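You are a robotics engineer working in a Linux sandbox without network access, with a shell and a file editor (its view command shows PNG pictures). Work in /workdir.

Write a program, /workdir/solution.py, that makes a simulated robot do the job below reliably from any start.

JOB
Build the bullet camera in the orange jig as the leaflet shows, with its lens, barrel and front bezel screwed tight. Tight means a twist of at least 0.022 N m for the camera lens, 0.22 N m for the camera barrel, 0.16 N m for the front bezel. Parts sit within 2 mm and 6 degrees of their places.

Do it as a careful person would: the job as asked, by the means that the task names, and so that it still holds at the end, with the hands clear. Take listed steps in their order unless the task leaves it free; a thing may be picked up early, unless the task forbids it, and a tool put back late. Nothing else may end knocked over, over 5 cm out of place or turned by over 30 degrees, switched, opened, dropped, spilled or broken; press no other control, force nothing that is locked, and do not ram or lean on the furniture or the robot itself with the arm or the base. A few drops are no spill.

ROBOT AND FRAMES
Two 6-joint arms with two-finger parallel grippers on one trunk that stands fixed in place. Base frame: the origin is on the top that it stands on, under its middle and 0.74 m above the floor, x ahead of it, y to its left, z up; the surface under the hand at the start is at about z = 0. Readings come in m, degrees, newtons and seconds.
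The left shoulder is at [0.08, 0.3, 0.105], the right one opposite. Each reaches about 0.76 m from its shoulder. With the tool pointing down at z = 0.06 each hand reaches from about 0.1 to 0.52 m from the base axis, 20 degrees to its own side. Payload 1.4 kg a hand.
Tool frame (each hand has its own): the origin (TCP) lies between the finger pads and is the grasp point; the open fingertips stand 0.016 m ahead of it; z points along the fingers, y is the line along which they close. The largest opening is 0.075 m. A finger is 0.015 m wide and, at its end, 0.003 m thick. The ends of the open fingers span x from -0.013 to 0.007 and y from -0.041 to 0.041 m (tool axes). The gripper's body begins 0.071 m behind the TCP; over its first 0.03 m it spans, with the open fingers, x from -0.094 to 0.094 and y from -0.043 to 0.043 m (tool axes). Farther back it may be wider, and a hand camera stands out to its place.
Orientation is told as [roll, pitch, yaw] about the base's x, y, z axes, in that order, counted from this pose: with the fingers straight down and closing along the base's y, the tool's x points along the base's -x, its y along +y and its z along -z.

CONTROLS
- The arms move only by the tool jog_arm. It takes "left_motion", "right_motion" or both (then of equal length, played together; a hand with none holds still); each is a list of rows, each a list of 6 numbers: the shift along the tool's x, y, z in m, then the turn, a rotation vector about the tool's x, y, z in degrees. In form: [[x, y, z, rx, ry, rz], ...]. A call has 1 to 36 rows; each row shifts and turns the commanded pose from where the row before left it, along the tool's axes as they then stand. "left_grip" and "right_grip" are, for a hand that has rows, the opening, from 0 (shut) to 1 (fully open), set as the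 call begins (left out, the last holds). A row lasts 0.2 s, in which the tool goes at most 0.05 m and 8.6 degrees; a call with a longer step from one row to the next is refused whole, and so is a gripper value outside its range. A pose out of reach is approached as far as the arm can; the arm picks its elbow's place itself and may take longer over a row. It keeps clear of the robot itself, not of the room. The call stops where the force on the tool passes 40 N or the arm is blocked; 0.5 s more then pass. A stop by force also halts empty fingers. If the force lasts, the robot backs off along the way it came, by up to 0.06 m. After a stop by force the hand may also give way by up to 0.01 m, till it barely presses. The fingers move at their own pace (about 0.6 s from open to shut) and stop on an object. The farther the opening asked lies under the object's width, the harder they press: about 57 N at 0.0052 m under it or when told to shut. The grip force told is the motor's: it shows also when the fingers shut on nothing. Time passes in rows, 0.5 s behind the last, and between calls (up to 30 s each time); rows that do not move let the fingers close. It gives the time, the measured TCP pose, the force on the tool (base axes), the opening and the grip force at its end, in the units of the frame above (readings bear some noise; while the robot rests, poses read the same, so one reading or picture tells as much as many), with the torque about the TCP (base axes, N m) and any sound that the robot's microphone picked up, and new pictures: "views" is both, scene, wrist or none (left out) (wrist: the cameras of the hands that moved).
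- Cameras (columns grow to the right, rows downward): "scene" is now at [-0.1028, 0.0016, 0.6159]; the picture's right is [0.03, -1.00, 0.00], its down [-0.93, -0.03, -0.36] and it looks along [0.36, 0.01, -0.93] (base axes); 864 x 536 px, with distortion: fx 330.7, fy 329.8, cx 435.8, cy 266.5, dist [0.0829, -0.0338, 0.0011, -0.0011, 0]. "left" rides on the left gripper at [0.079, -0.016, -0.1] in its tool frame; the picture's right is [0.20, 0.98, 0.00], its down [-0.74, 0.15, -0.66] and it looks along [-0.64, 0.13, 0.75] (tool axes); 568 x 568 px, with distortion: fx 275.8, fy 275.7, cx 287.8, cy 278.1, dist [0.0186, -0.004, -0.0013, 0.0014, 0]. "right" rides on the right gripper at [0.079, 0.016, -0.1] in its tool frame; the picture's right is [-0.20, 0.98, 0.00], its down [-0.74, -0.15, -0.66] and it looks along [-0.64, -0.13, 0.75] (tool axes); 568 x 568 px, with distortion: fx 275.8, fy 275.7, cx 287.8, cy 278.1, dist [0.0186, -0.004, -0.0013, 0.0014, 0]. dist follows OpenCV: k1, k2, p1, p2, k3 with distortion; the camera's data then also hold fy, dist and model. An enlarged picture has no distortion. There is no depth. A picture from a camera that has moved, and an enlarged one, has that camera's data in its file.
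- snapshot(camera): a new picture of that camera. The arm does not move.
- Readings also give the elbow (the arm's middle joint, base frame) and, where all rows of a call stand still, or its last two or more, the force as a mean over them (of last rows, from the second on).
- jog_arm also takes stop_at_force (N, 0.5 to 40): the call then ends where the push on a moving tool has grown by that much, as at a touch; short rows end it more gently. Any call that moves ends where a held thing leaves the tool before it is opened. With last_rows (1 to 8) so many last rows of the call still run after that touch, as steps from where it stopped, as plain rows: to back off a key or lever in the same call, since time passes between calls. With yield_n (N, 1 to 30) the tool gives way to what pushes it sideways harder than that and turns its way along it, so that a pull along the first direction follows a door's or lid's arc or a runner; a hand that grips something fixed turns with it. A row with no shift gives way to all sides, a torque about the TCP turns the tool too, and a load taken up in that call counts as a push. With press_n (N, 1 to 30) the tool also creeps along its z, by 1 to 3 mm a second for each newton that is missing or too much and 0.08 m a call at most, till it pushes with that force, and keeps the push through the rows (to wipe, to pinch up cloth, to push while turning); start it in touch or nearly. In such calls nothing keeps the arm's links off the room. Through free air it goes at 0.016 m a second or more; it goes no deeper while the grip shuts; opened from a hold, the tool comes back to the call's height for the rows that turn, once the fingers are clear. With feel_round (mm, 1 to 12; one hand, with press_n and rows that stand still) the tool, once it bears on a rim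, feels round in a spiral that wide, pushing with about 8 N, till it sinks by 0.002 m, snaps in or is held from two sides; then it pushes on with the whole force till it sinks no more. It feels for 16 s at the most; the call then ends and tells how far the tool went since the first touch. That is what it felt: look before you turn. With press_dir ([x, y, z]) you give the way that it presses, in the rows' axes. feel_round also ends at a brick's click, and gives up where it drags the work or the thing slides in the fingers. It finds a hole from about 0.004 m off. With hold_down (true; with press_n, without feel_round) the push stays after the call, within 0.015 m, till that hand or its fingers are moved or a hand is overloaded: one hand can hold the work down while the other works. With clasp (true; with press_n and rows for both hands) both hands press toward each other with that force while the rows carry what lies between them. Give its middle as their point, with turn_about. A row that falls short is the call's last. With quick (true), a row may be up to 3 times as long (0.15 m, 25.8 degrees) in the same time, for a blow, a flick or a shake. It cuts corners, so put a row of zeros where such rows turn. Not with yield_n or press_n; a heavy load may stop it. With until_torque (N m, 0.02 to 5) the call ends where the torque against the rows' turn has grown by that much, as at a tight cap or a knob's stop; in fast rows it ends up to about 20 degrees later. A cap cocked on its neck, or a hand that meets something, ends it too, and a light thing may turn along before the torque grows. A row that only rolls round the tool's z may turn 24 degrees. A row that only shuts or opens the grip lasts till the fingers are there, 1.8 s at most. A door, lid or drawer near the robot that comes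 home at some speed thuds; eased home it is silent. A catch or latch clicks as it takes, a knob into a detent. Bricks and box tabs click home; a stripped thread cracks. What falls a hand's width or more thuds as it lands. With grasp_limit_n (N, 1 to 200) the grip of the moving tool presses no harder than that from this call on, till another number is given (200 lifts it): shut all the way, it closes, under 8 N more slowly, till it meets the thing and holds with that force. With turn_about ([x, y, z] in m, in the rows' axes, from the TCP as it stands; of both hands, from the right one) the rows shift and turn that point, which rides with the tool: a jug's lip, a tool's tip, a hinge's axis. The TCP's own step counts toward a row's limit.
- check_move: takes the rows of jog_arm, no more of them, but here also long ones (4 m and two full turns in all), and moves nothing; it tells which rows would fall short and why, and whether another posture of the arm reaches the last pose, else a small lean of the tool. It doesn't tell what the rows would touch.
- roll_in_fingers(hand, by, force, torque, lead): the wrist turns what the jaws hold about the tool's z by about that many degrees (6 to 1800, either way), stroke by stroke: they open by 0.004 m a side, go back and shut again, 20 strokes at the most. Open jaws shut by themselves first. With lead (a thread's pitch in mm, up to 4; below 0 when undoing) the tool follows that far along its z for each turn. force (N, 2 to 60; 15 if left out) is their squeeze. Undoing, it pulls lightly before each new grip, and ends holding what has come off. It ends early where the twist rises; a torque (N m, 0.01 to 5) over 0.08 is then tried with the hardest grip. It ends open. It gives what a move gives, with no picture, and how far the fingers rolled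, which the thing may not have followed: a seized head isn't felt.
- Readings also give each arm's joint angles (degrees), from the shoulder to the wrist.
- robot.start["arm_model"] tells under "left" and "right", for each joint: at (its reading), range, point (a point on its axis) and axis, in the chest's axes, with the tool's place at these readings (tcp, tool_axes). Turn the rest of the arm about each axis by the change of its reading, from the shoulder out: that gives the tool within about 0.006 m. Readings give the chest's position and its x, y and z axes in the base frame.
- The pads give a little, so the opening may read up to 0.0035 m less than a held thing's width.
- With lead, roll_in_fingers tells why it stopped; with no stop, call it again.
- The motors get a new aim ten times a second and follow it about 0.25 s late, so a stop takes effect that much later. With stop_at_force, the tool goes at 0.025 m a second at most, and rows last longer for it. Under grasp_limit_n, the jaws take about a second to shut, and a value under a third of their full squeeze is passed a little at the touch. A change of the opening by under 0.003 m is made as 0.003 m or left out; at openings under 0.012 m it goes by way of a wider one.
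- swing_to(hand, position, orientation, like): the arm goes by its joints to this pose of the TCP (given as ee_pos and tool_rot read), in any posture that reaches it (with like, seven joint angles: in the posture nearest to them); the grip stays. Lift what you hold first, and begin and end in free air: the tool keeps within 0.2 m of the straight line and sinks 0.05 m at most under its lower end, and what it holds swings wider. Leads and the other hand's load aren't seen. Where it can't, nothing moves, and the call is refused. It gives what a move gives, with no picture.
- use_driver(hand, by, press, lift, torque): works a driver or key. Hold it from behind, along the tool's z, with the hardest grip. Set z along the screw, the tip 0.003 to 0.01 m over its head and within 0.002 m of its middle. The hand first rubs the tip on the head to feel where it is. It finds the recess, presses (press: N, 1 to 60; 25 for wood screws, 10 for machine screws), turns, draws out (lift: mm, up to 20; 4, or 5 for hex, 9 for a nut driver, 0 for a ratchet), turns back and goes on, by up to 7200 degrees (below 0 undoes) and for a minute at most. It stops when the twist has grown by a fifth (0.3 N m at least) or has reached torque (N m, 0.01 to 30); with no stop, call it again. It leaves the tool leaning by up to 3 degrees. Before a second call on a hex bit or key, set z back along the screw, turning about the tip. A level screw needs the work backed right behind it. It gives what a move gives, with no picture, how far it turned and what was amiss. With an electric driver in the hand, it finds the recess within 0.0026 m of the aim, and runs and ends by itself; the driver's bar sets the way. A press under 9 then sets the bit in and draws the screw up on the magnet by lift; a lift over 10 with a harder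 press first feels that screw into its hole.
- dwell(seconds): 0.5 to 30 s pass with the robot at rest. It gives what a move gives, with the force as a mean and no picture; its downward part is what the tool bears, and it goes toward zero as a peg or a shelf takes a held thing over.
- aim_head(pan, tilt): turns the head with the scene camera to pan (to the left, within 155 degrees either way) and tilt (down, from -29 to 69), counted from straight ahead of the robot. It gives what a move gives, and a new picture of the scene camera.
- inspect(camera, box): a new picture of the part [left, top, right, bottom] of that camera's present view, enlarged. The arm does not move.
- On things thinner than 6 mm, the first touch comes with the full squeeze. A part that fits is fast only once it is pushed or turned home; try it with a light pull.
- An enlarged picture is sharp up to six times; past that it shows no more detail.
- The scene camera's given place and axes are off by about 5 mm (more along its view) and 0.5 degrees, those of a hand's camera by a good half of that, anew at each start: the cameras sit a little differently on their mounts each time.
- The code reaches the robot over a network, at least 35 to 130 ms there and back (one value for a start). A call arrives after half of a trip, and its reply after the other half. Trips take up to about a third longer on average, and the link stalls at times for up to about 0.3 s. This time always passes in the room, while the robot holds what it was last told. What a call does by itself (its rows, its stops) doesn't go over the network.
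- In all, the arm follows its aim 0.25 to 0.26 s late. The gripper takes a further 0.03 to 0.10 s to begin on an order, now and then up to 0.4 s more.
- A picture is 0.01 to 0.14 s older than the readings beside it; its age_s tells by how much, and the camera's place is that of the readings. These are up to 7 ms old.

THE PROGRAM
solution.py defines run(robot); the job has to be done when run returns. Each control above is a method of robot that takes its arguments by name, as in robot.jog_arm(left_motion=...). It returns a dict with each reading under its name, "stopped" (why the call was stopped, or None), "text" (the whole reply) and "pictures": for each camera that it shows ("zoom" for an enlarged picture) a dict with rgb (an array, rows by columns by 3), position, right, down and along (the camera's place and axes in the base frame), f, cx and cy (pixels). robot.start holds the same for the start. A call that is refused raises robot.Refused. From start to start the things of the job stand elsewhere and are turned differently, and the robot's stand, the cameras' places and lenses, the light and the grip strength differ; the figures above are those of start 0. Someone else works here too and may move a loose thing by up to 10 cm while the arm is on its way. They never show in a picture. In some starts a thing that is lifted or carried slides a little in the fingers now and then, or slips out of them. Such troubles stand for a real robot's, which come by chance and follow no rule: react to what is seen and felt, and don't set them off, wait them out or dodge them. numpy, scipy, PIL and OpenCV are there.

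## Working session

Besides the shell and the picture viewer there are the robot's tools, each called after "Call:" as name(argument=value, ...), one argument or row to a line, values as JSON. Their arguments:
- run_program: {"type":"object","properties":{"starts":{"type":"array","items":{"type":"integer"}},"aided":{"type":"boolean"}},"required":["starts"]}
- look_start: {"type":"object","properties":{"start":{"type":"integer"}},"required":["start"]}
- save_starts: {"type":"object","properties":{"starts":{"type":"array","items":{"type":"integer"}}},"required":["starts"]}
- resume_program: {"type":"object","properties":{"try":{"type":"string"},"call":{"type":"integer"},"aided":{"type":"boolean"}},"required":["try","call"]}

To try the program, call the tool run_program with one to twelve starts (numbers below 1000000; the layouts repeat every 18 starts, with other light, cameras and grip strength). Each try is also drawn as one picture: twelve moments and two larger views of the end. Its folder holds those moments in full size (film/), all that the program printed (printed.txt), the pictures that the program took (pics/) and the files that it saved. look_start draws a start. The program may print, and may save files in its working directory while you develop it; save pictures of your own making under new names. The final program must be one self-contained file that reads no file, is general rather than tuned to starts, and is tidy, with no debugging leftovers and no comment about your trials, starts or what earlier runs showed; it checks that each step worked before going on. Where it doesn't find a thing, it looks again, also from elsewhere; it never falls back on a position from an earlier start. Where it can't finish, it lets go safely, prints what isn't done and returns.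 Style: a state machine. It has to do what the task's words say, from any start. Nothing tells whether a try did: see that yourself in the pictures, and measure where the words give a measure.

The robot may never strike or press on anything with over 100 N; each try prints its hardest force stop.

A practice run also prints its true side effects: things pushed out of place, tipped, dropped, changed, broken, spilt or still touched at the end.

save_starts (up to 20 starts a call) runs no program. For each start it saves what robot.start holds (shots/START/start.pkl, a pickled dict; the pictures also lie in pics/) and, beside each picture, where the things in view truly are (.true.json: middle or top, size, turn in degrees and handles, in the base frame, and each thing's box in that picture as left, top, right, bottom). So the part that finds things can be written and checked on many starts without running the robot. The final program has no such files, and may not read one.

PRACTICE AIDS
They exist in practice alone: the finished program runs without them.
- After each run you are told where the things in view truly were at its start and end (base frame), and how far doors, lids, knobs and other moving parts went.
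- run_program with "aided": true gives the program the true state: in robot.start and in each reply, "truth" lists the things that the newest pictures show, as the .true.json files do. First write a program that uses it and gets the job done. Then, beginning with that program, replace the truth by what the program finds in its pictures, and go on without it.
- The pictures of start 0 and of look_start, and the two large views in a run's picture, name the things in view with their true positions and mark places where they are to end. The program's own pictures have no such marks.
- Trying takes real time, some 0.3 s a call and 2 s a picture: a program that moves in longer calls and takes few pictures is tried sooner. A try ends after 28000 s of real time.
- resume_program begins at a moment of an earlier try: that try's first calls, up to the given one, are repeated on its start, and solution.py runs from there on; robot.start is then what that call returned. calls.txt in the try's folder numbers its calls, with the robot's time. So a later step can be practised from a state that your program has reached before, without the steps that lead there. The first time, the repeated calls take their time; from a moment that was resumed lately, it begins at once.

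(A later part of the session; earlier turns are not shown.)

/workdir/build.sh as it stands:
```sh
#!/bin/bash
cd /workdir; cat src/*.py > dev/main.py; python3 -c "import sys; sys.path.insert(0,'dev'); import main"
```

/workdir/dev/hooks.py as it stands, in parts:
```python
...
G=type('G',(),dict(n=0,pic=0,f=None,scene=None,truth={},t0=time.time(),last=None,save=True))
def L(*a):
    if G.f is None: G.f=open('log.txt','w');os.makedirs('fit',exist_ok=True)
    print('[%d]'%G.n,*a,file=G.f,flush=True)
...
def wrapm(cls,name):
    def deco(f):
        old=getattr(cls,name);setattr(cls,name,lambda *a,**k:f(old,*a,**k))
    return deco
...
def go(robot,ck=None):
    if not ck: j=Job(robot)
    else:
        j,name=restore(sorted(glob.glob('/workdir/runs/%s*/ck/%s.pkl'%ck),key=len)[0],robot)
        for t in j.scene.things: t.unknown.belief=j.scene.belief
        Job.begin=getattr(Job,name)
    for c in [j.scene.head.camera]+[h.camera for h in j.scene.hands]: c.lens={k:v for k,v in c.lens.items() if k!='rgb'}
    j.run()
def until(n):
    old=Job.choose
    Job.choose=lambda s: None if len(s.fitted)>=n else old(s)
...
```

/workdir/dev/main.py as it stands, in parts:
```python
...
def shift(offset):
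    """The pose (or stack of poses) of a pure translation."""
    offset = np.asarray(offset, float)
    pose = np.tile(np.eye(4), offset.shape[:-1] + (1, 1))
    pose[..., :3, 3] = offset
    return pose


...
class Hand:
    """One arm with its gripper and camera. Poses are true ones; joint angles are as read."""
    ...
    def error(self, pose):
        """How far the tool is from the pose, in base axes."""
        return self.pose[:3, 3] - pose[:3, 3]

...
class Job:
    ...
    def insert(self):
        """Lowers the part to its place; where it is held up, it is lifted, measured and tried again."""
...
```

View /tmp/m.png

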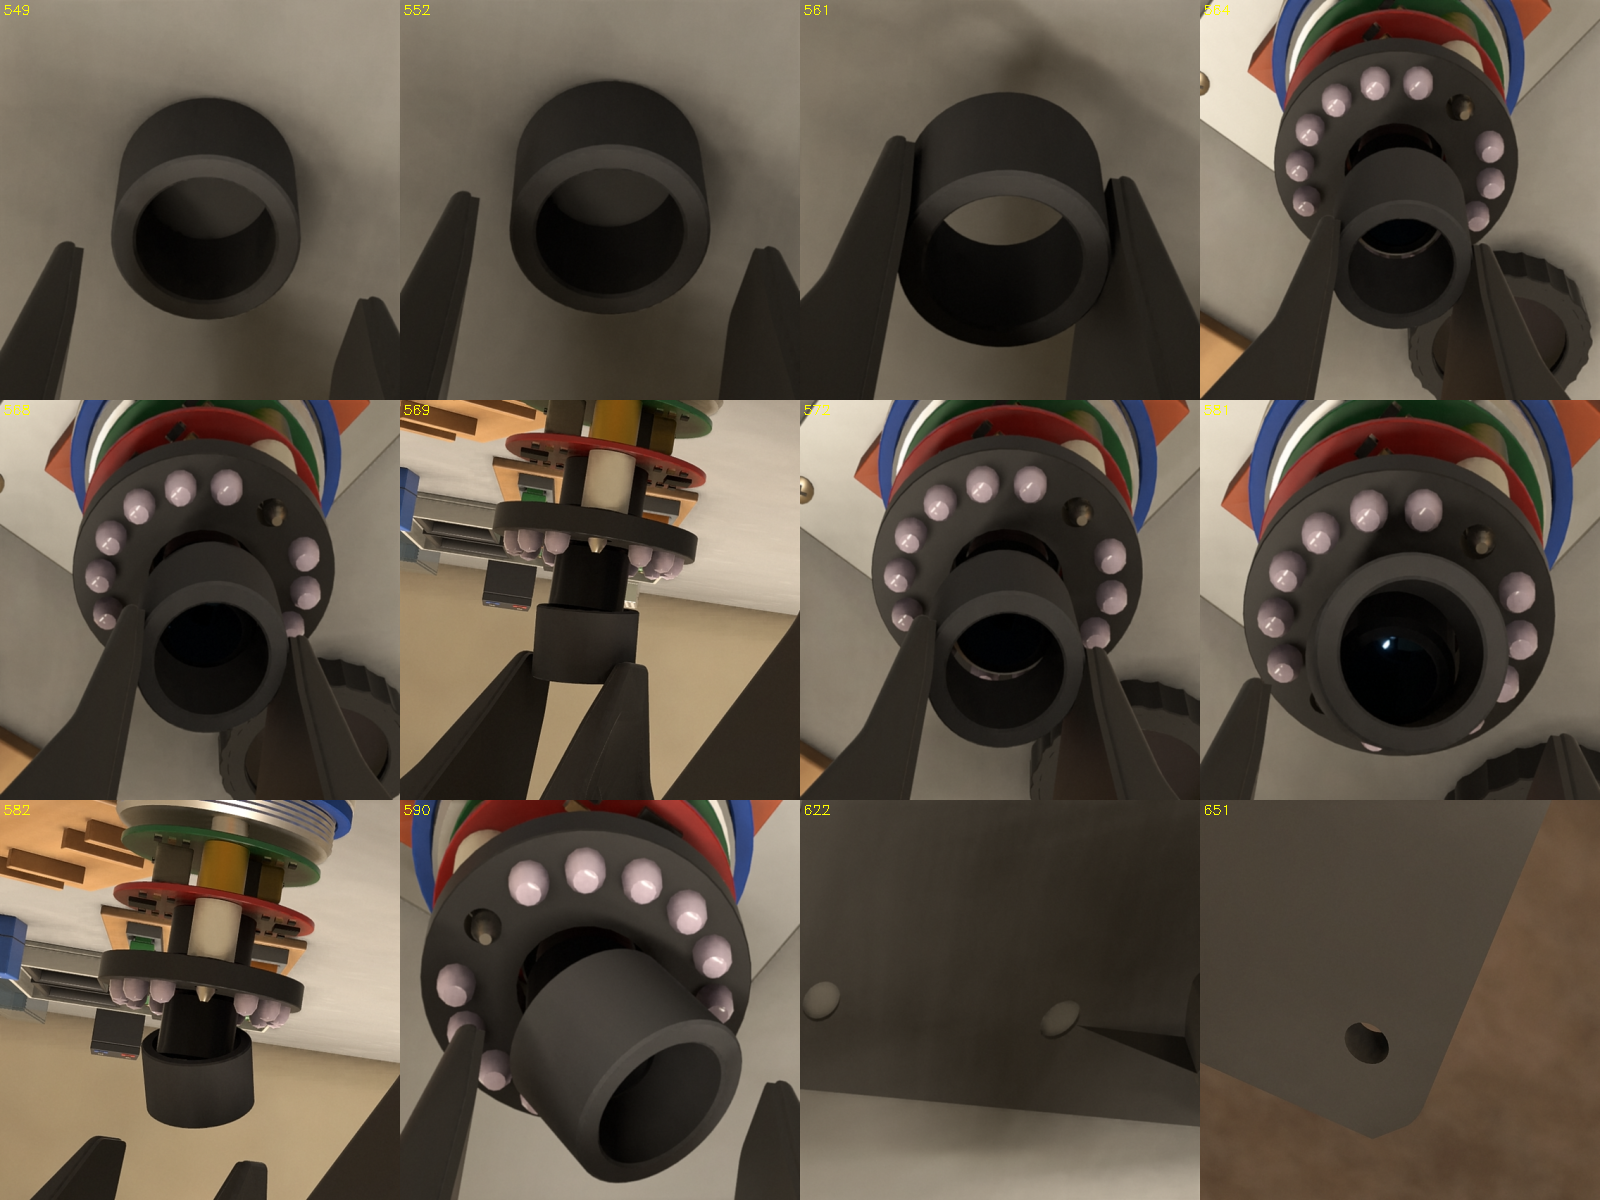

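```bash
cd /workdir; cat dev/hooks.py dev/off.py; cat lg.sh sm.sh v.sh
```

```text
"""dev only: logging by wrapping the program's methods"""
from util import *
import builtins,traceback
cv2.setNumThreads(1)
G=type('G',(),dict(n=0,pic=0,f=None,scene=None,truth={},t0=time.time(),last=None,save=True))
def L(*a):
    if G.f is None: G.f=open('log.txt','w');os.makedirs('fit',exist_ok=True)
    print('[%d]'%G.n,*a,file=G.f,flush=True)
def P(T): return '%s t%.1f y%.1f'%(T[:3,3].round(1),tilt_of(T)/DEG,yaw_of(T)/DEG)
def wrapm(cls,name):
    def deco(f):
        old=getattr(cls,name);setattr(cls,name,lambda *a,**k:f(old,*a,**k))
    return deco
@wrapm(Link,'__call__')
def _(old,s,control,**k):
    r=old(s,control,**k);G.n+=1
    if control=='jog_arm':
        h='left' if 'left_motion' in k else 'right'
        ex=[l for l in r['text'].split('\n') if l and not l.startswith(('left_','right_','chest','head','t:')) and 'allow' not in l]
        L(' jog',h[0],len(k[h+'_motion']),{a:(round(b,2) if isinstance(b,float) else b) for a,b in k.items() if 'motion' not in a} or '','F',r[h+'_ft_force'],r[h+'_wrist_torque'],'w%.1f'%(r[h+'_width']*1e3),r[h+'_grip_force'],'t',r['t'],r['stopped'] or '',ex or '')
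    if control=='check_move' and 'every row' not in r['text']: L(' CHECK',r['text'][:260])
    if 'truth' in r and control!='check_move':
        G.truth={}
        for t in r['truth']: G.truth.setdefault(t['name'],[]).append(t)
    return r
def TR(name): return ' | '.join('%s t%s y%s'%((np.array(t['centre'])*1e3).round(0),t['tilt'],t['yaw']) for t in G.truth.get(name,[]))
@wrapm(Scene,'_measure')
def _(old,s,view,shape,predict,others,*a):
    fit,noise=old(s,view,shape,predict,others,*a);g=predict();G.last=(fit,s.belief.surprise(g,fit.pose,noise),(apply(fit.pose,shape.middle)-apply(g.pose,shape.middle))[0],others)
    return fit,noise
def save(view,shape,pose,name,others=()):
    G.pic+=1
    if G.save:
        with open('fits.pkl','ab') as f: pickle.dump((G.pic,name,view.focal,view.centre,pose,view.pose,(lambda P:P[~view.clear(apply(pose,P),others)])(view.outline(shape,pose)[0])),f)
        im=draw(view,[(shape,pose)],1,True,others);cv2.imwrite('fit/%03d_%s.jpg'%(G.pic,name.replace(' ','_')),im)
    return '#%d'%G.pic
@wrapm(Scene,'sight')
def _(old,s,camera,view,thing,*a,**k):
    G.last=None;r=old(s,camera,view,thing,*a,**k)
    if G.last:
        f,sur,d,o=G.last;L('  see',camera.name[0],thing.kind.name,'ok' if r else 'NO','s%.2f v%.2f m%.1f'%(f.score,f.share_seen,sur),d.round(1),P(thing.pose),save(view,thing.shape,f.pose,thing.kind.name,o))
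    return r
@wrapm(Scene,'look_at_fingers')
def _(old,s,hand):
    r=old(s,hand);f,sur,d,o=G.last;L('  fingers',hand.side,r,'s%.2f m%.1f'%(f.score,sur),d.round(1));return r
@wrapm(main,'identify')
def _(old,view,kind,place,solids):
    r=old(view,kind,place,solids);L('  id',kind.name,place.round(0),'%.2f'%r[0],(P(r[1])+' '+save(view,kind.shape,inv(view.pose)@r[1],'id_'+kind.name,solids)) if r[0] else '');return r
def say(*a):
    L('SAY',*a)
    if not a[0].endswith(('in place.','is tight.')): builtins.print(a[0][:110])
main.print=say
def checkpoint(job,name,**extra):
    link=job.scene.link;r=link.robot;link.robot=None;link.readings.pop('pictures',None)
    pickle.dump((job,extra,G.n),open(name+'.pkl','wb'));link.robot=r;L('CHECKPOINT',name)
def restore(path,robot):
    job,extra,G.n=pickle.load(open(path,'rb'));job.scene.link.robot=robot;job.scene.link.readings.update(robot.start)
    K={k.name:k for k in Scene.KINDS}
    for t in job.scene.things: t.kind=K[t.kind.name];t.shape=t.kind.shape;t.fitted=t in job.fitted
    return job,extra
@wrapm(Hand,'settle')
def _(old,s,pose,*a,**k):
    G.target=pose;G.errs=[polar(s,pose)]
    try: return old(s,pose,*a,**k)
    finally: L(' settled',*G.errs);G.target=None
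G.target=None
def polar(h,pose): return (turn(Z,-h.joints[0])[:3,:3]@h.error(pose)).round(1)
@wrapm(Hand,'_jog')
def _(old,s,*a,**k):
    r=old(s,*a,**k)
    if G.target is not None: G.errs+=[polar(s,G.target),'%.2f'%(s.lag[0]/DEG)]
    return r
@wrapm(Planner,'move')
def _(old,s,part,start,goal,*a,**k):
    t=time.time();m=old(s,part,start,goal,*a,**k)
    L('plan',part.kind.name,'%.1f %.1fs'%(m.cost if m else np.inf,time.time()-t),m and(m.hand.side,'aside' if m.aside else '','lean %.0f'%(180-tilt_of(m.grasp)/DEG),*[str((m.hand.joints_for(T@m.grasp)/DEG).round()) for T in(start,m.goal)]));return m
def snap(j,cam,pts,name,m=6):
    pts=np.atleast_2d(pts);v=cam.look(np.vstack([pts+m*w for w in(X,-X,Y,-Y)]));G.pic+=1
    cv2.imwrite('fit/%03d_%s.jpg'%(G.pic,name),(255*(np.clip(v.image[...,::-1],0,255)/255)**.7).astype(np.uint8));L('snap',name,'#%d'%G.pic)
def guarded(f):
    def run(robot):
        try: f(robot)
        except Exception as e: L('EXC',repr(e),[(f.name,f.lineno) for f in traceback.extract_tb(e.__traceback__) if f.name not in('_','<lambda>')]);builtins.print('EXC',repr(e))
    return run
@wrapm(Planner,'routes')
def _(old,s,hand,goal,solids,*a,**k):
    t=time.time()
    for p in old(s,hand,goal,solids,*a,**k):
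        t=time.time()-t;r=s.clearance(hand,p,solids)
        if t>1.5 or r.min()<min(r[0],r[-1],18)-1: L(' route',hand.side,'%.1fs'%t,r[0].round(),r.min().round(),r[-1].round())
        yield p;t=time.time()

STATES='begin calibrate choose search approach grasp lift set_aside carry insert let_go centre_ring check seated reach_for_thread run_down tighten recover finish'.split()
def _st(name):
    old=getattr(Job,name)
    def f(s):
        if name in('choose','carry','insert','reach_for_thread','recover','grasp','check'):
            os.makedirs('ck',exist_ok=True);link=s.scene.link;r=link.robot;link.robot=None;link.readings.pop('pictures',None)
            pickle.dump((s,name,G.n),open('ck/%d.pkl'%G.n,'wb'));link.robot=r
        p=s.part;extra=''
        if name in('seated',): extra=P(inv(s.goal(s.step.seat))@p.pose)
        L('==',name,len(s.fitted),p and p.kind.name,s.hand.side[0],'%.0fs'%(time.time()-G.t0),extra,TR(p.kind.name) if p and G.truth else '')
        return old(s)
    setattr(Job,name,f)
for n in STATES:
    if hasattr(Job,n): _st(n)
@wrapm(Job,'lower')
def _(old,s,tool,*a,**k):
    G.low=[];G.lowtool=tool;r=old(s,tool,*a,**k);L(' lower %.1f'%r,'errs',np.round(G.low,1));G.low=None;return r
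G.low=None
@wrapm(Hand,'glide')
def _(old,s,*p,**k):
    r=old(s,*p,**k)
    if G.low is not None: G.low.append(s.error(p[-1])[2])
    return r
def go(robot,ck=None):
    if not ck: j=Job(robot)
    else:
        j,name=restore(sorted(glob.glob('/workdir/runs/%s*/ck/%s.pkl'%ck),key=len)[0],robot)
        for t in j.scene.things: t.unknown.belief=j.scene.belief
        Job.begin=getattr(Job,name)
    for c in [j.scene.head.camera]+[h.camera for h in j.scene.hands]: c.lens={k:v for k,v in c.lens.items() if k!='rgb'}
    j.run()
def until(n):
    old=Job.choose
    Job.choose=lambda s: None if len(s.fitted)>=n else old(s)
def drops(robot,p=0.35):
    """practice: lets go of some parts on the way, to exercise the recovery"""
    rng=np.random.default_rng(int(abs(sum(robot.start['left_ee_pos'])+3*sum(robot.start['right_ee_pos']))*1e5))
    todo={i for i in range(13) if rng.random()<p};L('DROPS',sorted(todo));G.drop=None
    @wrapm(Job,'carry')
    def _(old,s):
        if len(s.fitted) in todo: todo.remove(len(s.fitted));G.drop=s.hand
        try: return old(s)
        finally: G.drop=None
    @wrapm(Hand,'_jog')
    def _(old,s,aims,**k):
        if G.drop is not s or len(aims)<8: return old(s,aims,**k)
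        G.drop=None;n=min(int(rng.integers(2,6)),len(aims)-5);old(s,aims[:n]);L('DROP',s.load.kind.name,s.load.pose[:3,3].round())
        old(s,aims[n:n+2],**{s.side+'_grip':min(1,(s.opening+8)/75)});s.aim=s.read_pose
        return 'practice drop'
from util import *
def ck(path):
    job,extra,n=pickle.load(open(glob.glob('/workdir/runs/'+path+'.pkl')[0],'rb'))
    K={k.name:k for k in Scene.KINDS}
    for t in job.scene.things: t.kind=K[t.kind.name];t.shape=t.kind.shape;t.fitted=t in job.fitted
    return job
#!/bin/bash
# lg.sh [run] [width]: log of the last (or given) run; plain jogs are left out unless ALL=1
d=/workdir/runs/$1; [ -n "$1" -a -d "$d" ] || d=$(ls -d /workdir/runs/$1* | tail -1); cat $d/log.txt | sed "s/'grasp_limit_n'/lim/; s/'left_grip'/g/; s/'right_grip'/g/; s/  */ /g; s/\[ /[/g; s/ \]/]/g; s/\['stop.*//" | awk -v all=$ALL '/^\[[0-9]*\] jog [lr] [0-9]* F/ && !/stop|reach/ && !all {p=$0; next} /^\[[0-9]*\] z / && p {sub(/.* F /,"F ",p); sub(/ t .*/,"",p); $0=$0" "p} {print; p=""}' | cut -c1-${2:-200}
#!/bin/bash
# sm.sh run: anomalies in each log
for d in $(ls -dv /workdir/runs/$1*); do echo "## $(basename $d) $(grep '==' $d/log.txt | tail -1 | cut -c1-50)"; grep "Setback\|CHECK\|set aside\|EXC\|Not done\|stopped in.*\(left the\|force\|block\)\|reach,\|sound\|thud" $d/log.txt | sed "s/  */ /g; s/F \[.*\] w/w/; s/\['stop.*//" | cut -c1-${2:-150} | head -${3:-12}; done
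#!/bin/bash
# v.sh run width n1 n2 ... : montage of fit pictures
d=/workdir/runs/$1; [ -n "$1" -a -d "$d" ] || d=$(ls -d /workdir/runs/$1* | tail -1); w=$2; shift; shift; rm -f /tmp/m.png; fs=""
for n in "$@"; do fs="$fs $(ls $d/fit/$(printf %03d $n)_*)"; done
python3 /workdir/mont.py $((1800/w < $# ? 1800/w : $#)) $w $fs
```

```bash
cd /workdir; cat src/e_search.py; sed -n 1,200p src/f_belief.py
```

```text
# ---------------------------------------------------------------- searching

WORK_AREA = np.array([[-40, -580], [680, 520]])
ARM_FEET = {"left": np.array([60.0, 300, 0]), "right": np.array([60.0, -300, 0])}


def trunk_shape():
    shape = Shape().tube(58, 0, 15, rims=(0, 0)).box((35, 42), 0, 250, (-5, 0), (0, 0))
    for foot in ARM_FEET.values():
        shape.tube(50, 0, 65, at=foot[:2], rims=(0, 0))
    return shape


TRUNK = trunk_shape(), np.eye(4)
# The robot keeps its hands out of a box round each arm's foot and foot plate.
FOOT_BOXES = [(Shape().box((36, 100), 0, 67), shift(foot)) for foot in ARM_FEET.values()]
TABLE = Shape().box((2000, 2000), -200, 0), np.eye(4)


def spread(across, up, tilt, yaw):
    """A covariance from standard deviations in mm and degrees."""
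    return np.diag(np.square([across, across, up, tilt * DEG, tilt * DEG, yaw * DEG]))


def table_grid(pitch):
    xs, ys = np.meshgrid(*(np.arange(low, high, pitch) for low, high in WORK_AREA.T))
    return np.c_[xs.ravel(), ys.ravel(), np.zeros(xs.size)]


def attitudes(kind, toppled):
    """The ways in which a thing may rest, about its middle: upright, or else leaning and lying."""
    if toppled:
        leans = (14, 28, 90, 103) if kind.may_lie else (14, 28, 42)
        turns = [turn(Z, way * DEG) @ turn(X, lean * DEG)
                 for lean in leans for way in range(0, 360, 15 if lean > 45 else 45)]
    elif kind is LEAFLET:
        turns = turn(Z, np.arange(-120, -60, 1.5) * DEG)
    else:
        step = np.clip(7 / kind.shape.radius, 3 * DEG, 10 * DEG)
        turns = turn(Z, np.arange(0, 2 * np.pi / kind.symmetry, step) if kind.symmetry else [0])
    return np.array(turns) @ shift(-kind.shape.middle)


def rest_along_sight(view, shape, pose, solids):
    """Moves a pose along the line of sight until the shape rests on the table or on the solids."""
    ray = apply(pose, shape.middle)[0] - view.pose[:3, 3]
    skin = apply(pose, shape.skin)
    core = apply(pose, shape.skin + 2.5 * unit(shape.middle - shape.skin)) + Z
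    above = skin.mean(0) + (shape.radius + 15) * Z
    for step in (np.arange(25) - skin[:, 2].min())[:, None] * ray / ray[2]:
        if in_sight(core + step, above + step, solids).all():
            return shift(step) @ pose
    return None


def propose(views, kind, solids, thorough):
    """Yields (view, place) for the spots that look most like a thing of this kind."""
    shape, hits, places = kind.shape, [], []
    reach = np.clip(shape.radius, 60, 90)
    spots = table_grid(1.9 * reach) + Z * shape.middle[2]
    ways = attitudes(kind, False)[::7 if kind.grip else 2]
    if thorough and kind.grip:
        ways = np.concatenate([ways, attitudes(kind, True)[::5]])
    for view in views:
        for spot, seen in zip(spots, apply(inv(view.pose), spots)):
            if seen[2] < 100 or not view.shows(view.project(seen), -reach * view.focal / seen[2]):
                continue
            if thorough or all(view.colour_area(colour, seen, reach + 20) > 0.1 * shape.radius ** 2
                               for colour, _ in shape.paints):
                hits += [(score, view, view.pose @ pose) for way in inv(view.pose) @ shift(spot) @ ways
                         for score, pose in view.slide(shape, way, reach, True, 4) if score > 0.15]
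    for _, view, pose in sorted(hits, key=lambda hit: -hit[0]):
        ray = apply(pose, shape.middle)[0] - view.pose[:3, 3]
        place = view.pose[:3, 3] + ray * (shape.middle[2] - view.pose[2, 3]) / ray[2]
        outside = (np.clip(place[:2], *WORK_AREA) != place[:2]).any()
        if outside or any(norm(place - other) < 0.7 * shape.radius + 4 for other in places):
            continue
        if view.shows(view.project(apply(inv(view.pose) @ pose, shape.skin))).mean() > (0.8 if kind.grip else 0.5):
            places.append(place)
            pose = rest_along_sight(view, shape, pose, solids)
            if pose is not None and view.clear(apply(inv(view.pose) @ pose, shape.skin), solids).mean() > 0.4:
                yield view, apply(pose, shape.middle)[0]


def identify(view, kind, place, solids):
    """The likeliest (score, pose) of a thing of this kind whose middle is near place."""
    shape = kind.shape
    loose = spread(5, 5, 8 if kind.grip else 0.5, 10)
    best = 0, None
    for toppled in (False, True) if kind.grip else (False,):
        starts = [view.slide(shape, inv(view.pose) @ shift(place) @ way, 6 + shape.radius / 6, True)[0]
                  for way in attitudes(kind, toppled)]
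        for _, pose in sorted(starts, key=lambda start: -start[0])[:3]:
            if toppled and kind.symmetry:
                pose = view.match(shape, pose, loose, solids).pose
                pose = max((view.slide(shape, pose @ shift(shape.middle) @ way, 2)[0]
                            for way in attitudes(kind, False)), key=lambda start: start[0])[1]
            fit = view.match(shape, pose, loose, solids)
            score = fit.score * (0.5 + 0.5 * view.colour_share(shape, fit.pose, solids))
            score *= min(1, 0.1 + 1.3 * fit.share_seen) * (0.93 if toppled else 1)
            if score > best[0]:
                best = score, view.pose @ fit.pose
        if best[0] > 0.7:
            break
    return best


# ---------------------------------------------------------------- estimation

@dataclass
class Guess:
    """A pose, and the twist in its own axes by which it follows each of the filter's unknowns."""
    pose: np.ndarray
    slopes: np.ndarray

    def __matmul__(self, other):
        return Guess(self.pose @ other.pose, adjoint(inv(other.pose)) @ self.slopes + other.slopes)

    def inverse(self):
        return Guess(inv(self.pose), -adjoint(self.pose) @ self.slopes)


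class Belief:
    """One Kalman filter over the cameras' mounts, the arms' errors and the things' poses."""
    SIZE = 6 * 28

    def __init__(self):
        self.unknowns = []
        self.covariance = np.zeros((self.SIZE, self.SIZE))

    def certain(self, pose):
        return Guess(pose, np.zeros((6, self.SIZE)))

    def doubt(self, guess):
        return guess.slopes @ self.covariance @ guess.slopes.T

    def surprise(self, guess, measured, noise):
        """By how many standard deviations a measured pose misses the guess."""
        miss = to_twist(inv(guess.pose) @ measured)
        return np.sqrt(miss @ np.linalg.solve(self.doubt(guess) + noise, miss))

    def observe(self, predict, measured, noise):
        """Takes in a measured pose; predict() gives the guess of it."""
        before = [unknown.value.copy() for unknown in self.unknowns]
        change = np.zeros(self.SIZE)
        for _ in range(3):
            guess = predict()
            gain = self.covariance @ guess.slopes.T @ inv(self.doubt(guess) + noise)
            change = gain @ (to_twist(inv(guess.pose) @ measured) + guess.slopes @ change)
            for unknown, value in zip(self.unknowns, before):
                step = change[unknown.span]
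                unknown.value[:] = value + step if value.ndim == 1 else value @ from_twist(step)
        keep = np.eye(self.SIZE) - gain @ guess.slopes
        self.covariance = keep @ self.covariance @ keep.T + gain @ noise @ gain.T


class Unknown:
    """Six of the filter's unknowns: a pose or a vector, which the filter changes in place."""

    def __init__(self, belief, value, covariance):
        self.belief, self.value = belief, value
        self.span = slice(6 * len(belief.unknowns), 6 * len(belief.unknowns) + 6)
        self.slopes = np.eye(belief.SIZE)[self.span]
        belief.unknowns.append(self)
        self.loosen(covariance)

    def guess(self):
        return Guess(self.value.copy(), self.slopes)

    def loosen(self, covariance):
        self.belief.covariance[self.span, self.span] += covariance

    def become(self, guess, covariance):
        """Takes the value of a guess, with its doubt and some more."""
        mapping = np.eye(self.belief.SIZE)
        mapping[self.span] = guess.slopes
        self.belief.covariance = mapping @ self.belief.covariance @ mapping.T
        self.value[:] = guess.pose
        self.loosen(covariance)


class Thing:
    """A fixture or a part. Its unknown is its pose on its carrier: a hand, another thing or the table (None)."""

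    def __init__(self, belief, kind):
        self.kind, self.shape = kind, kind.shape
        self.unknown = Unknown(belief, shift([*WORK_AREA.mean(0), 0]), 0)
        self.carrier = None
        self.found = self.fitted = self.tight = False
        self.mistaken_at = []

    def guess(self):
        return self.carrier.guess() @ self.unknown.guess() if self.carrier else self.unknown.guess()

    @property
    def pose(self):
        return self.guess().pose

    @property
    def middle(self):
        return apply(self.pose, self.shape.middle)[0]

    @property
    def top(self):
        return apply(self.pose, self.shape.skin)[:, 2].max()

    def loosen(self, covariance):
        """Allows for its having moved about its middle."""
        about_middle = adjoint(shift(self.shape.middle))
        self.unknown.loosen(about_middle @ covariance @ about_middle.T)

    def lose(self):
        self.pass_to(None, 0)
        self.found = False

    def put(self, pose, covariance, carrier=None):
        self.carrier, self.found = carrier, True
        self.unknown.become(self.unknown.belief.certain(pose), covariance)

    def pass_to(self, carrier, covariance):
        self.unknown.become(carrier.guess().inverse() @ self.guess() if carrier else self.guess(), covariance)
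        self.carrier = carrier
```

```bash
cd /workdir; for d in runs/046* runs/048* runs/049*; do echo -n "$(basename $d) "; awk '/== insert 10/{f=1; printf "%s ",$1} f&&/settled/{s=$0} f&&/lower/{sub(/.*\] -?[0-9.]+ \[/,"[",s); print $0; f=0}' $d/log.txt | sed 's/  */ /g' | head -1; echo; done | grep -v '^$' | cut -c1-150; for d in runs/046* runs/048*; do grep "== seated 10" $d/log.txt | sed 's/  */ /g' | cut -c1-130; done
```

```text
046_start14 [537] [547] lower 0.5 errs [-0.4 -0.9 -0.2 -0.4 -0.4 0.5]
046_start16 [585] [601] lower 1.2 errs [1. 0.8 1.3 2. 1.8 1.2]
046_start17 
046_start21 [573] [589] lower 0.3 errs [ 1.1 0.4 0.8 0.5 -0.3 0.3]
046_start22 [656] [667] lower 0.6 errs [-1.1 -0.7 0.5 0.8 -0.2 0.6]
046_start26 [542] [558] lower 0.9 errs [ 0.7 0.9 -0.2 0.5 0. 0.9]
046_start27 [536] [550] lower 0.9 errs [-0.7 -0.3 -0.3 -0.8 0.1 0.9]
046_start36 [603] [614] lower 1.4 errs [0.9 0.5 0. 1.7 1. 1.4]
046_start38 [634] [649] lower 2.1 errs [1.9 1.9 0.9 1.4 1.8 2.1]
046_start43 [611] [624] lower 0.8 errs [-0.7 -0.3 -0.2 0.2 0.3 0.8]
046_start49 [609] [619] lower 0.6 errs [ 0.1 -1.7 -1.8 -1.4 -1.2 0.6]
046_start51 
048_start54 [606] [616] lower 0.6 errs [-0.6 -0.9 -0.7 -0.1 0. 0.6]
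048_start55 [554] [568] lower 0.8 errs [ 0.7 -0.1 0.8 -0.7 0.9 0.8]
048_start56 [612] [622] lower 1.5 errs [ 1.1 1. -0.1 0.2 0.9 1.5]
048_start57 [578] [591] lower 0.4 errs [-0. -0.2 0.1 0.2 0.3 0.4]
048_start58 [1958] [1968] lower 0.6 errs [ 0.4 -0.6 0.2 0.1 0.5 0.6]
048_start59 [550] [563] lower 0.8 errs [ 0.2 -0.2 -0.3 0.5 0.9 0.8]
048_start60 [595] [610] lower 1.2 errs [ 0.7 0.4 0.6 -0.2 0.2 1.2]
048_start61 
048_start62 [562] [572] lower 0.8 errs [-0.3 -0.1 -0.3 -0.6 -0.4 0.8]
048_start63 [562] [578] lower 1.3 errs [ 1.3 -0.1 0.4 -0.5 1. 1.3]
048_start69 
048_start71 [562] [572] lower 0.9 errs [ 0.1 -0.1 0.6 0.2 0.7 0.9]
049_start64 [668] [681] lower 0.3 errs [ 0.3 -0.4 -0.3 0.2 0. 0.3]
049_start65 
049_start66 [912] [926] lower 0.5 errs [-0.9 0.2 -0.1 -0.3 0.2 0.5]
049_start67 
049_start68 [707] [718] lower 0.8 errs [-0. -0.4 0.2 -0.6 -0.5 0.8]
049_start70 [768] [778] lower 0.5 errs [-0.4 -1.7 -1. -1.4 -1.6 0.5]
049_start76 
049_start79 
049_start87 [738] [748] lower 1.0 errs [-0.4 -0.2 -0.3 -0.5 -0.4 1. ]
[551] == seated 10 lens hood r 1997s [ 0. -0.4 -0.1] t0.2 y72.0 [278. -70. 92.] t0 y-108.0
[605] == seated 10 lens hood l 1965s [ 0. -0.2 0.1] t0.2 y40.6 [278. 81. 92.] t0 y-48.0
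[593] == seated 10 lens hood r 1934s [-0.2 0.2 -1.4] t1.1 y98.2 [278. -69. 92.] t0 y100.0
[671] == seated 10 lens hood r 2592s [-0.1 0.3 -0. ] t0.1 y-169.8 [278. -69. 92.] t0 y-152.0
[562] == seated 10 lens hood r 1912s [-0.4 0.6 -0.3] t0.0 y111.9 [ 279. -120. 92.] t0 y-141.0
[554] == seated 10 lens hood r 1813s [0.2 0.7 0.1] t0.2 y-80.9 [279. 80. 92.] t0 y154.0
[618] == seated 10 lens hood r 2282s [ 0.3 -0.3 -0.2] t0.2 y71.7 [ 227. -121. 92.] t0 y71.0
[653] == seated 10 lens hood r 2453s [-0.2 -0.3 0.6] t0.1 y-66.4 [277. 30. 92.] t0 y-21.0
[628] == seated 10 lens hood l 2238s [ 0. 0. -0.1] t0.1 y60.8 [228. 30. 92.] t0 y178.0
[623] == seated 10 lens hood r 2170s [0.3 0.1 0.2] t1.1 y47.8 [278. -21. 92.] t0 y-160.0
[620] == seated 10 lens hood r 2304s [-0.5 0.3 -0.1] t0.3 y79.5 [ 228. -120. 92.] t0 y75.0
[572] == seated 10 lens hood l 2486s [ 0.3 -0. 0. ] t0.1 y85.7 [278. 80. 92.] t0 y29.0
[626] == seated 10 lens hood r 2764s [0.3 0.4 0.2] t0.2 y-66.6 [278. 30. 92.] t0 y-20.0
[595] == seated 10 lens hood r 1991s [-0. -0.5 -0. ] t0.1 y96.7 [277. -71. 92.] t0 y102.0
[1972] == seated 10 lens hood r 6458s [0.1 0.4 0.4] t0.1 y-173.5 [279. -70. 92.] t0 y-159.0
[567] == seated 10 lens hood l 2615s [ 0.6 0.1 -0.3] t0.1 y87.0 [278. 79. 92.] t0 y-172.0
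[614] == seated 10 lens hood l 2680s [ 0.4 0.5 -0.2] t0.1 y24.0 [278. 79. 92.] t0 y-33.0
[576] == seated 10 lens hood r 2492s [-0. -0.3 -0. ] t0.0 y122.6 [ 277. -120. 92.] t0 y-127.0
[582] == seated 10 lens hood r 2574s [0.2 0.4 0.2] t0.3 y-74.3 [278. 80. 92.] t0 y161.0
[576] == seated 10 lens hood r 2022s [-0.3 0.5 0.2] t0.1 y135.4 [279. -20. 92.] t0 y-56.0
```

```bash
cd /workdir; ./lg.sh 048_start60 230 | awk '/== carry 10/{f=1} /== choose 11/{f=0} f'; ls runs/048_start60/ck | sort -n | tr '\n' ' '; sed -n 1,175p src/d_vision.py
```

```text
[589] == carry 10 lens hood l 2581s [154. -175. 28.] t0 y36.0
[592] see l camera lens ok s0.73 v0.33 m1.8 [-0.5 -0.2 -1.8] [282.2 80.3 70.6] t0.3 y36.2 #226
[592] see l diode ring ok s0.85 v0.66 m0.8 [0.1 0. 0.2] [282. 80.1 78.8] t0.2 y-92.5 #227
[592] see l lens hood ok s0.69 v0.81 m0.9 [-0.1 -0.4 2.3] [278.6 81.6 107.2] t0.2 y-68.5 #228
[595] == insert 10 lens hood l 2619s [274. 81. 114.] t1 y-33.0
[596] see l camera lens ok s0.77 v0.34 m1.7 [0. -0.1 -1.2] [282.2 80.3 70.6] t0.3 y36.2 #229
[596] see l diode ring ok s0.83 v0.65 m0.8 [0.1 -0.1 0.7] [282. 80.1 78.8] t0.2 y-92.5 #230
[596] see l lens hood ok s0.73 v0.82 m1.0 [-0. -0.3 2.6] [279.6 80.8 104.4] t0.3 y-68.5 #231
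[597] see r camera lens ok s0.65 v0.62 m1.2 [0.9 -0.1 -3.2] [282.1 80.3 70.5] t0.3 y36.2 #232
[597] see r diode ring ok s0.70 v0.78 m1.1 [-0.2 -0.2 1.1] [282. 80.1 78.8] t0.2 y-92.5 #233
[597] see r lens hood ok s0.71 v0.36 m2.8 [0.1 1.3 4.4] [278.8 81.4 105.8] t0.0 y-68.5 #234
[599] settled [-3.1 -1.7 4.] [-1.5 -0.3 0.6] -0.15 [-0.3 -0.2 -1.] -0.14
[600] see l camera lens ok s0.71 v0.34 m1.8 [0.5 0. -1.5] [282.2 80.3 70.5] t0.4 y36.2 #235
[600] see l diode ring ok s0.84 v0.65 m0.9 [0.2 0. 0.1] [282. 80.2 78.7] t0.2 y-92.4 #236
[600] see l lens hood ok s0.72 v0.81 m1.2 [-0.1 -0.4 3.2] [281.7 79.9 100.8] t0.1 y-68.6 #237
[604] settled [-0.1 -0.7 -1.] [0.6 0.2 -0.3] -0.15 [0.5 0.1 -0.2] -0.09 [0.5 0.1 -0.3] -0.09 [0.7 -0.2 -0.2] -0.15
[610] lower 1.2 errs [0.7 0.4 0.6 -0.2 0.2 1.2]
[610] == let_go 10 lens hood l 2665s [278. 79. 92.] t0 y-33.0
[611] jog l 2 {lim: 200, g: 0.44} F [-2.5, 1.5, -0.9] [0.01, -0.02, 0.03] w32.9 0.1 t 1529.5 
[611] == check 10 lens hood l 2670s [278. 79. 92.] t0 y-33.0
[613] see l camera lens ok s0.68 v0.70 m1.4 [0.3 0.8 -4.1] [282.1 80.6 70.5] t0.3 y36.2 #238
[613] see l diode ring ok s0.87 v0.64 m0.8 [0. -0.2 0.5] [282. 80.5 78.7] t0.3 y-92.4 #239
[613] see l lens hood ok s0.80 v0.82 m0.8 [-0.7 -0.5 0.9] [282.6 79.9 83.8] t0.1 y-68.7 #240
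[614] see r diode ring ok s0.72 v0.68 m3.3 [-1. -0.7 0.1] [282.5 79.7 78.6] t0.3 y-92.4 #241
[614] see r lens hood ok s0.71 v0.71 m0.8 [-0.2 0.5 2.7] [283. 79.4 84.1] t0.1 y-68.7 #242
[614] == seated 10 lens hood l 2680s [0.4 0.5 -0.2] t0.1 y24.0 [278. 79. 92.] t0 y-33.0
[614] SAY The lens hood is in place.
26.pkl 46.pkl 66.pkl 71.pkl 85.pkl 91.pkl 107.pkl 110.pkl 117.pkl 126.pkl 132.pkl 143.pkl 146.pkl 151.pkl 164.pkl 172.pkl 191.pkl 194.pkl 201.pkl 214.pkl 220.pkl 240.pkl 243.pkl 250.pkl 264.pkl 270.pkl 288.pkl 291.pkl 298.pkl 309.pkl 316.pkl 333.pkl 336.pkl 343.pkl 356.pkl 362.pkl 374.pkl 377.pkl 431.pkl 434.pkl 439.pkl 454.pkl 462.pkl 478.pkl 481.pkl 488.pkl 502.pkl 508.pkl 520.pkl 523.pkl 528.pkl 542.pkl 550.pkl 566.pkl 569.pkl 576.pkl 589.pkl 595.pkl 611.pkl 614.pkl 621.pkl 633.pkl 639.pkl 668.pkl 671.pkl 727.pkl 730.pkl 736.pkl 738.pkl 743.pkl 755.pkl 761.pkl 770.pkl 773.pkl 837.pkl 840.pkl 
# ---------------------------------------------------------------- pictures

@dataclass
class Fit:
    """A shape laid onto a picture: its pose in the camera's axes and how well that is known."""
    pose: np.ndarray
    information: np.ndarray
    score: float
    share_seen: float


class View:
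    """An enlarged picture, in which shapes are found by their edges and colours."""
    # Hue and half its range in degrees, least and most saturation.
    HUES = {"blue": (220, 25, 0.3, 1), "green": (130, 40, 0.2, 1), "red": (0, 14, 0.3, 1),
            "orange": (17, 12, 0.4, 1), "brass": (42, 15, 0.55, 1), "wood": (32, 14, 0.25, 0.7)}

    def __init__(self, picture, pose):
        self.focal, self.centre = picture["f"], np.array([picture["cx"], picture["cy"]])
        self.image = cv2.GaussianBlur(picture["rgb"].astype(np.float32), (0, 0), 1.0)
        self.size = np.array(self.image.shape[1::-1])
        self.pose = pose
        self.random = np.random.default_rng(0)
        self._maps = {}

    def project(self, points):
        return points[..., :2] / np.maximum(points[..., 2:], 1) * self.focal + self.centre

    def shows(self, pixels, margin=3):
        return ((pixels > margin) & (pixels < self.size - 1 - margin)).all(-1)

    def maps(self, step):
        """Edge directions and colours of the picture shrunk by step."""
        if step not in self._maps:
            image = cv2.resize(self.image, None, fx=1 / step, fy=1 / step, interpolation=cv2.INTER_AREA)
            dx, dy = (cv2.Sobel(np.log(image + 25), -1, *order) / 8 for order in ((1, 0), (0, 1)))
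            xx, xy, yy = (cv2.GaussianBlur(term.sum(2), (0, 0), 0.6) for term in (dx * dx, dx * dy, dy * dy))
            power = xx + yy + 0.03 ** 2
            hue, saturation, value = cv2.split(cv2.cvtColor(image, cv2.COLOR_RGB2HSV))
            bright = np.percentile(value, 90)
            masks = {"dark": (value < 0.6 * bright) & (value * saturation < 0.15 * bright),
                     "pale": (value > 0.42 * bright) & (saturation < 0.42)}
            for name, (middle, width, least, most) in self.HUES.items():
                masks[name] = ((abs((hue - middle + 180) % 360 - 180) < width) & (value > 0.15 * bright)
                               & (saturation > least) & (saturation <= most))
            self._maps[step] = {name: mask.astype(np.uint8) for name, mask in masks.items()}
            self._maps[step].update(straight=(xx - yy) / power, slanted=2 * xy / power)
        return self._maps[step]

    def outline(self, shape, pose):
        """The shape's edge points that face the camera, with their pixels, normals and weights."""
        points, stretches = shape.outline(inv(pose)[:3, 3])
        pixels = self.project(apply(pose, points))
        along = self.project(apply(pose, points + 0.1 * stretches)) - pixels
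        return points, pixels, unit(along)[:, ::-1] * [1, -1], norm(along) / norm(along).sum()

    def clear(self, points, others):
        """Which points (camera axes) are in the picture and not behind one of the (shape, pose) others."""
        return self.shows(self.project(points)) & in_sight(apply(self.pose, points), self.pose[:3, 3], others)

    def colour_share(self, shape, pose, others=()):
        """The share of the shape's surface that has the colour it should have."""
        matches = [[1.0]]
        for colour, points in shape.paints:
            points = apply(pose, points[~shape.hides(points, inv(pose)[:3, 3])])
            column, row = (self.project(points[self.clear(points, others)]) / 2).astype(int).T
            matches.append(self.maps(2)[colour][row, column])
        return np.concatenate(matches).mean()

    def colour_area(self, colour, place, reach):
        """How many square mm of this colour lie within reach of a place (camera axes)."""
        scale = self.focal / place[2] / 2
        left, top, right, bottom = np.maximum(0, np.add.outer([-reach * scale, reach * scale],
                                                              self.project(place) / 2).ravel()).astype(int)
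        return self.maps(2)[colour][top:bottom, left:right].sum() / scale ** 2

    def _correlate(self, name, step, pixels, weights, reach):
        """The weighted sum of a map over the pixels, for all shifts up to reach."""
        cells = np.rint((pixels + 0.5) / step - 0.5).astype(int)
        corner = cells.min(0)
        stamp = np.zeros(np.ptp(cells, axis=0)[::-1] + 1, np.float32)
        np.add.at(stamp, tuple((cells - corner).T[::-1]), weights)
        window = cv2.warpAffine(self.maps(step)[name], np.c_[np.eye(2), reach - corner],
                                tuple(np.add(stamp.shape[::-1], 2 * reach)), flags=cv2.INTER_NEAREST)
        return cv2.matchTemplate(window.astype(np.float32), stamp, cv2.TM_CCORR)

    def slide(self, shape, pose, reach, coloured=False, count=1):
        """Slides the shape across the line of sight by up to reach; gives the best (score, pose) pairs."""
        middle = apply(pose, shape.middle)[0]
        scale = self.focal / middle[2]
        step = max(1, round(scale * np.clip(min(shape.radius / 22, reach / 4), 0.4, 2.5)))
        cells = int(reach * scale / step) + 1
        _, pixels, normals, lengths = self.outline(shape, pose)
        across, down = normals.T
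        score = (self._correlate("straight", step, pixels, (across ** 2 - down ** 2) * lengths, cells)
                 + self._correlate("slanted", step, pixels, 2 * across * down * lengths, cells))
        for colour, points in shape.paints if coloured else ():
            points = points[~shape.hides(points, inv(pose)[:3, 3])]
            if len(points):
                share = self._correlate(colour, step, self.project(apply(pose, points)), 1 / len(points), cells)
                score *= 0.5 + 0.5 * share
        peaks = np.argwhere(score >= cv2.dilate(score, np.ones((5, 5))))
        results = []
        for row, column in peaks[np.argsort(-score[tuple(peaks.T)])[:count]]:
            moved = middle + np.array([column - cells, row - cells, 0]) * step / scale
            results.append((score[row, column], shift(moved - middle) @ pose))
        return results

    def _edges_across(self, pixels, normals, reach, finest):
        """For each pixel and each step of up to reach along its normal: the nearest edge and its strength."""
        steps = np.arange(-reach - 2, reach + 3)
        profiles = []
        for aside in (-2, 0, 2):
            spots = (pixels + aside * normals[:, ::-1] * [1, -1])[:, None] + steps[:, None] * normals[:, None]
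            colours = cv2.remap(self.image, spots.astype(np.float32), None, cv2.INTER_LINEAR,
                                borderMode=cv2.BORDER_REPLICATE)
            profiles.append(0.6 * colours + 0.4 * colours.mean(2, keepdims=True))
        profile, steps = np.mean(profiles, 0), steps[2:-2]
        slope = norm(profile[:, 2:] - profile[:, :-2]) / 2
        before, here, after = slope[:, :-2], slope[:, 1:-1], slope[:, 2:]
        peak = (here > before) & (here >= after) & (here > norm(profiles[2] - profiles[0])[:, 2:-2] / 2)
        contrast = peak * here / (profile[:, 2:-2].mean(2) + 25)
        offset = steps + np.clip((before - after) / np.minimum(2 * (before + after - 2 * here), -1e-9), -0.5, 0.5)
        strongest = np.argsort(-contrast, axis=1)[:, :6]
        offset, contrast = (np.take_along_axis(table, strongest, 1) for table in (offset, contrast))
        strength = np.interp(contrast, [0.006, 0.016, 0.06], [0, 0.7, 1])
        choice = (strength[:, None] / (finest + abs(offset[:, None] - steps[:, None]))).argmax(2)
        return np.take_along_axis(offset, choice, 1), np.take_along_axis(strength, choice, 1)

    def match(self, shape, pose, covariance, others=()):
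        """Draws the shape's edges onto those of the picture.

        An edge easily catches its neighbour, so a swarm of poses round the given one settles, and the best wins.
        """
        start, prior = pose, inv(covariance)
        scale = self.focal / apply(pose, shape.middle)[0, 2]
        finest = max(1.5, shape.roughness * scale)
        widest = max(2 * finest, scale * np.clip(shape.radius / 15, 1, 5))
        for width, swarm in (widest, 150), (widest / 2, 50), (finest, 1):
            points, pixels, normals, lengths = self.outline(shape, pose)
            seen = self.clear(apply(pose, points), others)
            if seen.sum() < 12:
                return Fit(start, prior, 0, 0)
            points, normals, placed = points[seen], normals[seen], apply(pose, points[seen])
            reach, rows = int(3 * width), np.arange(len(points))
            edges, strengths = self._edges_across(pixels[seen], normals, reach, finest)
            pull = np.c_[normals, -(normals * placed[:, :2]).sum(1) / placed[:, 2]]
            pull = pull * self.focal / placed[:, 2:] @ pose[:3, :3]
            jacobian = np.c_[pull, np.cross(points, pull)]
            products = (jacobian[:, :, None] * jacobian[:, None]).reshape(-1, 36)
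            scatter = np.linalg.cholesky(inv(prior + 6 * products.mean(0).reshape(6, 6) / width ** 2))
            twists = np.linspace(0, 1.2, swarm)[:, None] * self.random.normal(size=(swarm, 6)) @ scatter.T
            back = to_twist(inv(pose) @ start)
            for tolerance in [*np.geomspace(max(width, finest), finest, 5), finest, finest]:
                moved = twists @ jacobian.T
                cells = np.clip(np.rint(moved).astype(int) + reach, 0, 2 * reach)
                target, strength = edges[rows, cells], strengths[rows, cells]
                weight = strength / (1 + (2 * (target - moved) / tolerance) ** 2) ** 2 * (3 / finest) ** 2
                information = (weight @ products).reshape(-1, 6, 6)
                twists = np.linalg.solve(information + prior,
                                         (weight * target @ jacobian + prior @ back)[..., None])[..., 0]
            # Creases within the silhouette often don't show, so they count less.
            crease = np.all([shape.hides(apply(inv(pose), 2 * (placed + side * np.c_[normals, 0 * rows])),
                                         inv(pose)[:3, 3]) for side in (-0.4, 0.4)], axis=0)
            scores = np.average(strength * np.exp(-((target - twists @ jacobian.T) / finest) ** 2), 1,
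                                lengths[seen] * np.where(crease, 0.5, 1))
            best = (scores - 0.01 * ((twists - back) @ prior * (twists - back)).sum(1)).argmax()
            pose = pose @ from_twist(twists[best])
        return Fit(pose, information[best], scores[best], lengths[seen].sum())
```

```bash
cd /workdir; cat >> dev/hooks.py <<'E'
def miss_first(offset,n=1):
    """practice: aims the first n insertions off by this much (tool axes)"""
    G.miss=n
    @wrapm(Job,'holding')
    def _(old,s,goal):
        T=old(s,goal)
        return shift(T[:3,:3]@np.array(offset,float)*[1,1,0])@T if G.miss>0 else T
    @wrapm(Job,'lower')
    def _(old,s,tool):
        e=[]
        og=Hand.glide
        def gl(h,*p,**k):
            r=og(h,*p,**k);e.append((tool[:3,:3].T@(h.error(tool)*[1,1,0]))[:2]);return r
        Hand.glide=gl
        try: r=old(s,tool)
        finally: Hand.glide=og
        L(' lateral',np.round(e,1).tolist(),'w%.1f'%s.hand.opening)
        if s.hand.load: G.miss-=1
        return r
E
cat > t.sh <<'E'
#!/bin/bash
# t.sh run call until 'python setup'
cd /workdir; ./build.sh
cat > solution.py <<EOT
import sys; sys.path.insert(0,'/workdir/dev')
from hooks import *
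until($3)
$4
@guarded
def run(robot): go(robot,('$1',$2))
EOT
E
chmod +x t.sh; ./t.sh 048_start60 595 11 'miss_first([1.5,0,0]);Job.SETBACKS_A_STEP=1'
```

```text
(no output)
```

Call:
resume_program(
  try="048_start60",
  call=595,
  aided=true,
)

```text
start 60: the program ran to its end; ended at 1523 s after 16 calls; force stops 0; side effects: none; picture: runs/051_start60/film.png
truly, at the start (base frame, m): tail cap middle [0.471, -0.034, 0.039], turned 76.0 degrees; sealing ring middle [0.427, 0.312, 0.018], turned -114.0 degrees; power board middle [0.315, 0.265, 0.021], turned -114.0 degrees; sensor board middle [0.296, -0.003, 0.007], turned -30.0 degrees; diode ring middle [0.392, 0.232, 0.019], turned -114.0 degrees; lens hood middle [0.154, -0.175, 0.009], turned 32.0 degrees; brass spacer middle [0.205, -0.011, 0.006], turned -123.0 degrees; nylon spacer middle [0.194, -0.128, 0.007], turned 147.0 degrees; brass spacer middle [0.349, -0.054, 0.006], turned 23.0 degrees; nylon spacer middle [0.42, -0.09, 0.007], turned 93.0 degrees; camera lens middle [0.299, -0.125, 0.023], turned 13.0 degrees; camera barrel middle [0.388, -0.199, 0.033], turned 140.0 degrees; front bezel middle [0.371, 0.024, 0.007], turned 134.0 degrees; ribbed parts board middle [0.371, 0.289, 0.008], turned -114.0 degrees; peg board middle [0.278, -0.11, 0.008], turned -90.0 degrees; leaflet middle [0.626, 0.134, 0.133], turned -88.0 degrees
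truly, at the end (base frame, m): tail cap middle [0.278, 0.08, 0.049], turned 89.0 degrees; sealing ring middle [0.278, 0.08, 0.035], turned 140.0 degrees; power board middle [0.278, 0.08, 0.054], turned -91.0 degrees; sensor board middle [0.278, 0.08, 0.069], turned -93.0 degrees; diode ring middle [0.278, 0.08, 0.081], turned 88.0 degrees; lens hood middle [0.278, 0.08, 0.092], turned -33.0 degrees; nylon spacer middle [0.278, 0.063, 0.071], turned 129.0 degrees; brass spacer middle [0.278, 0.062, 0.057], turned -88.0 degrees; camera lens middle [0.278, 0.08, 0.085], turned 48.0 degrees; camera barrel middle [0.388, -0.199, 0.033], turned 140.0 degrees; front bezel middle [0.393, -0.049, 0.007], turned 133.0 degrees; peg board middle [0.278, -0.11, 0.008], turned -90.0 degrees; ribbed parts board middle [0.371, 0.289, 0.008], turned -114.0 degrees; leaflet middle [0.626, 0.134, 0.133], turned -88.0 degrees; orange fuse middle [0.246, 0.492, 0.017], turned -90.0 degrees
```

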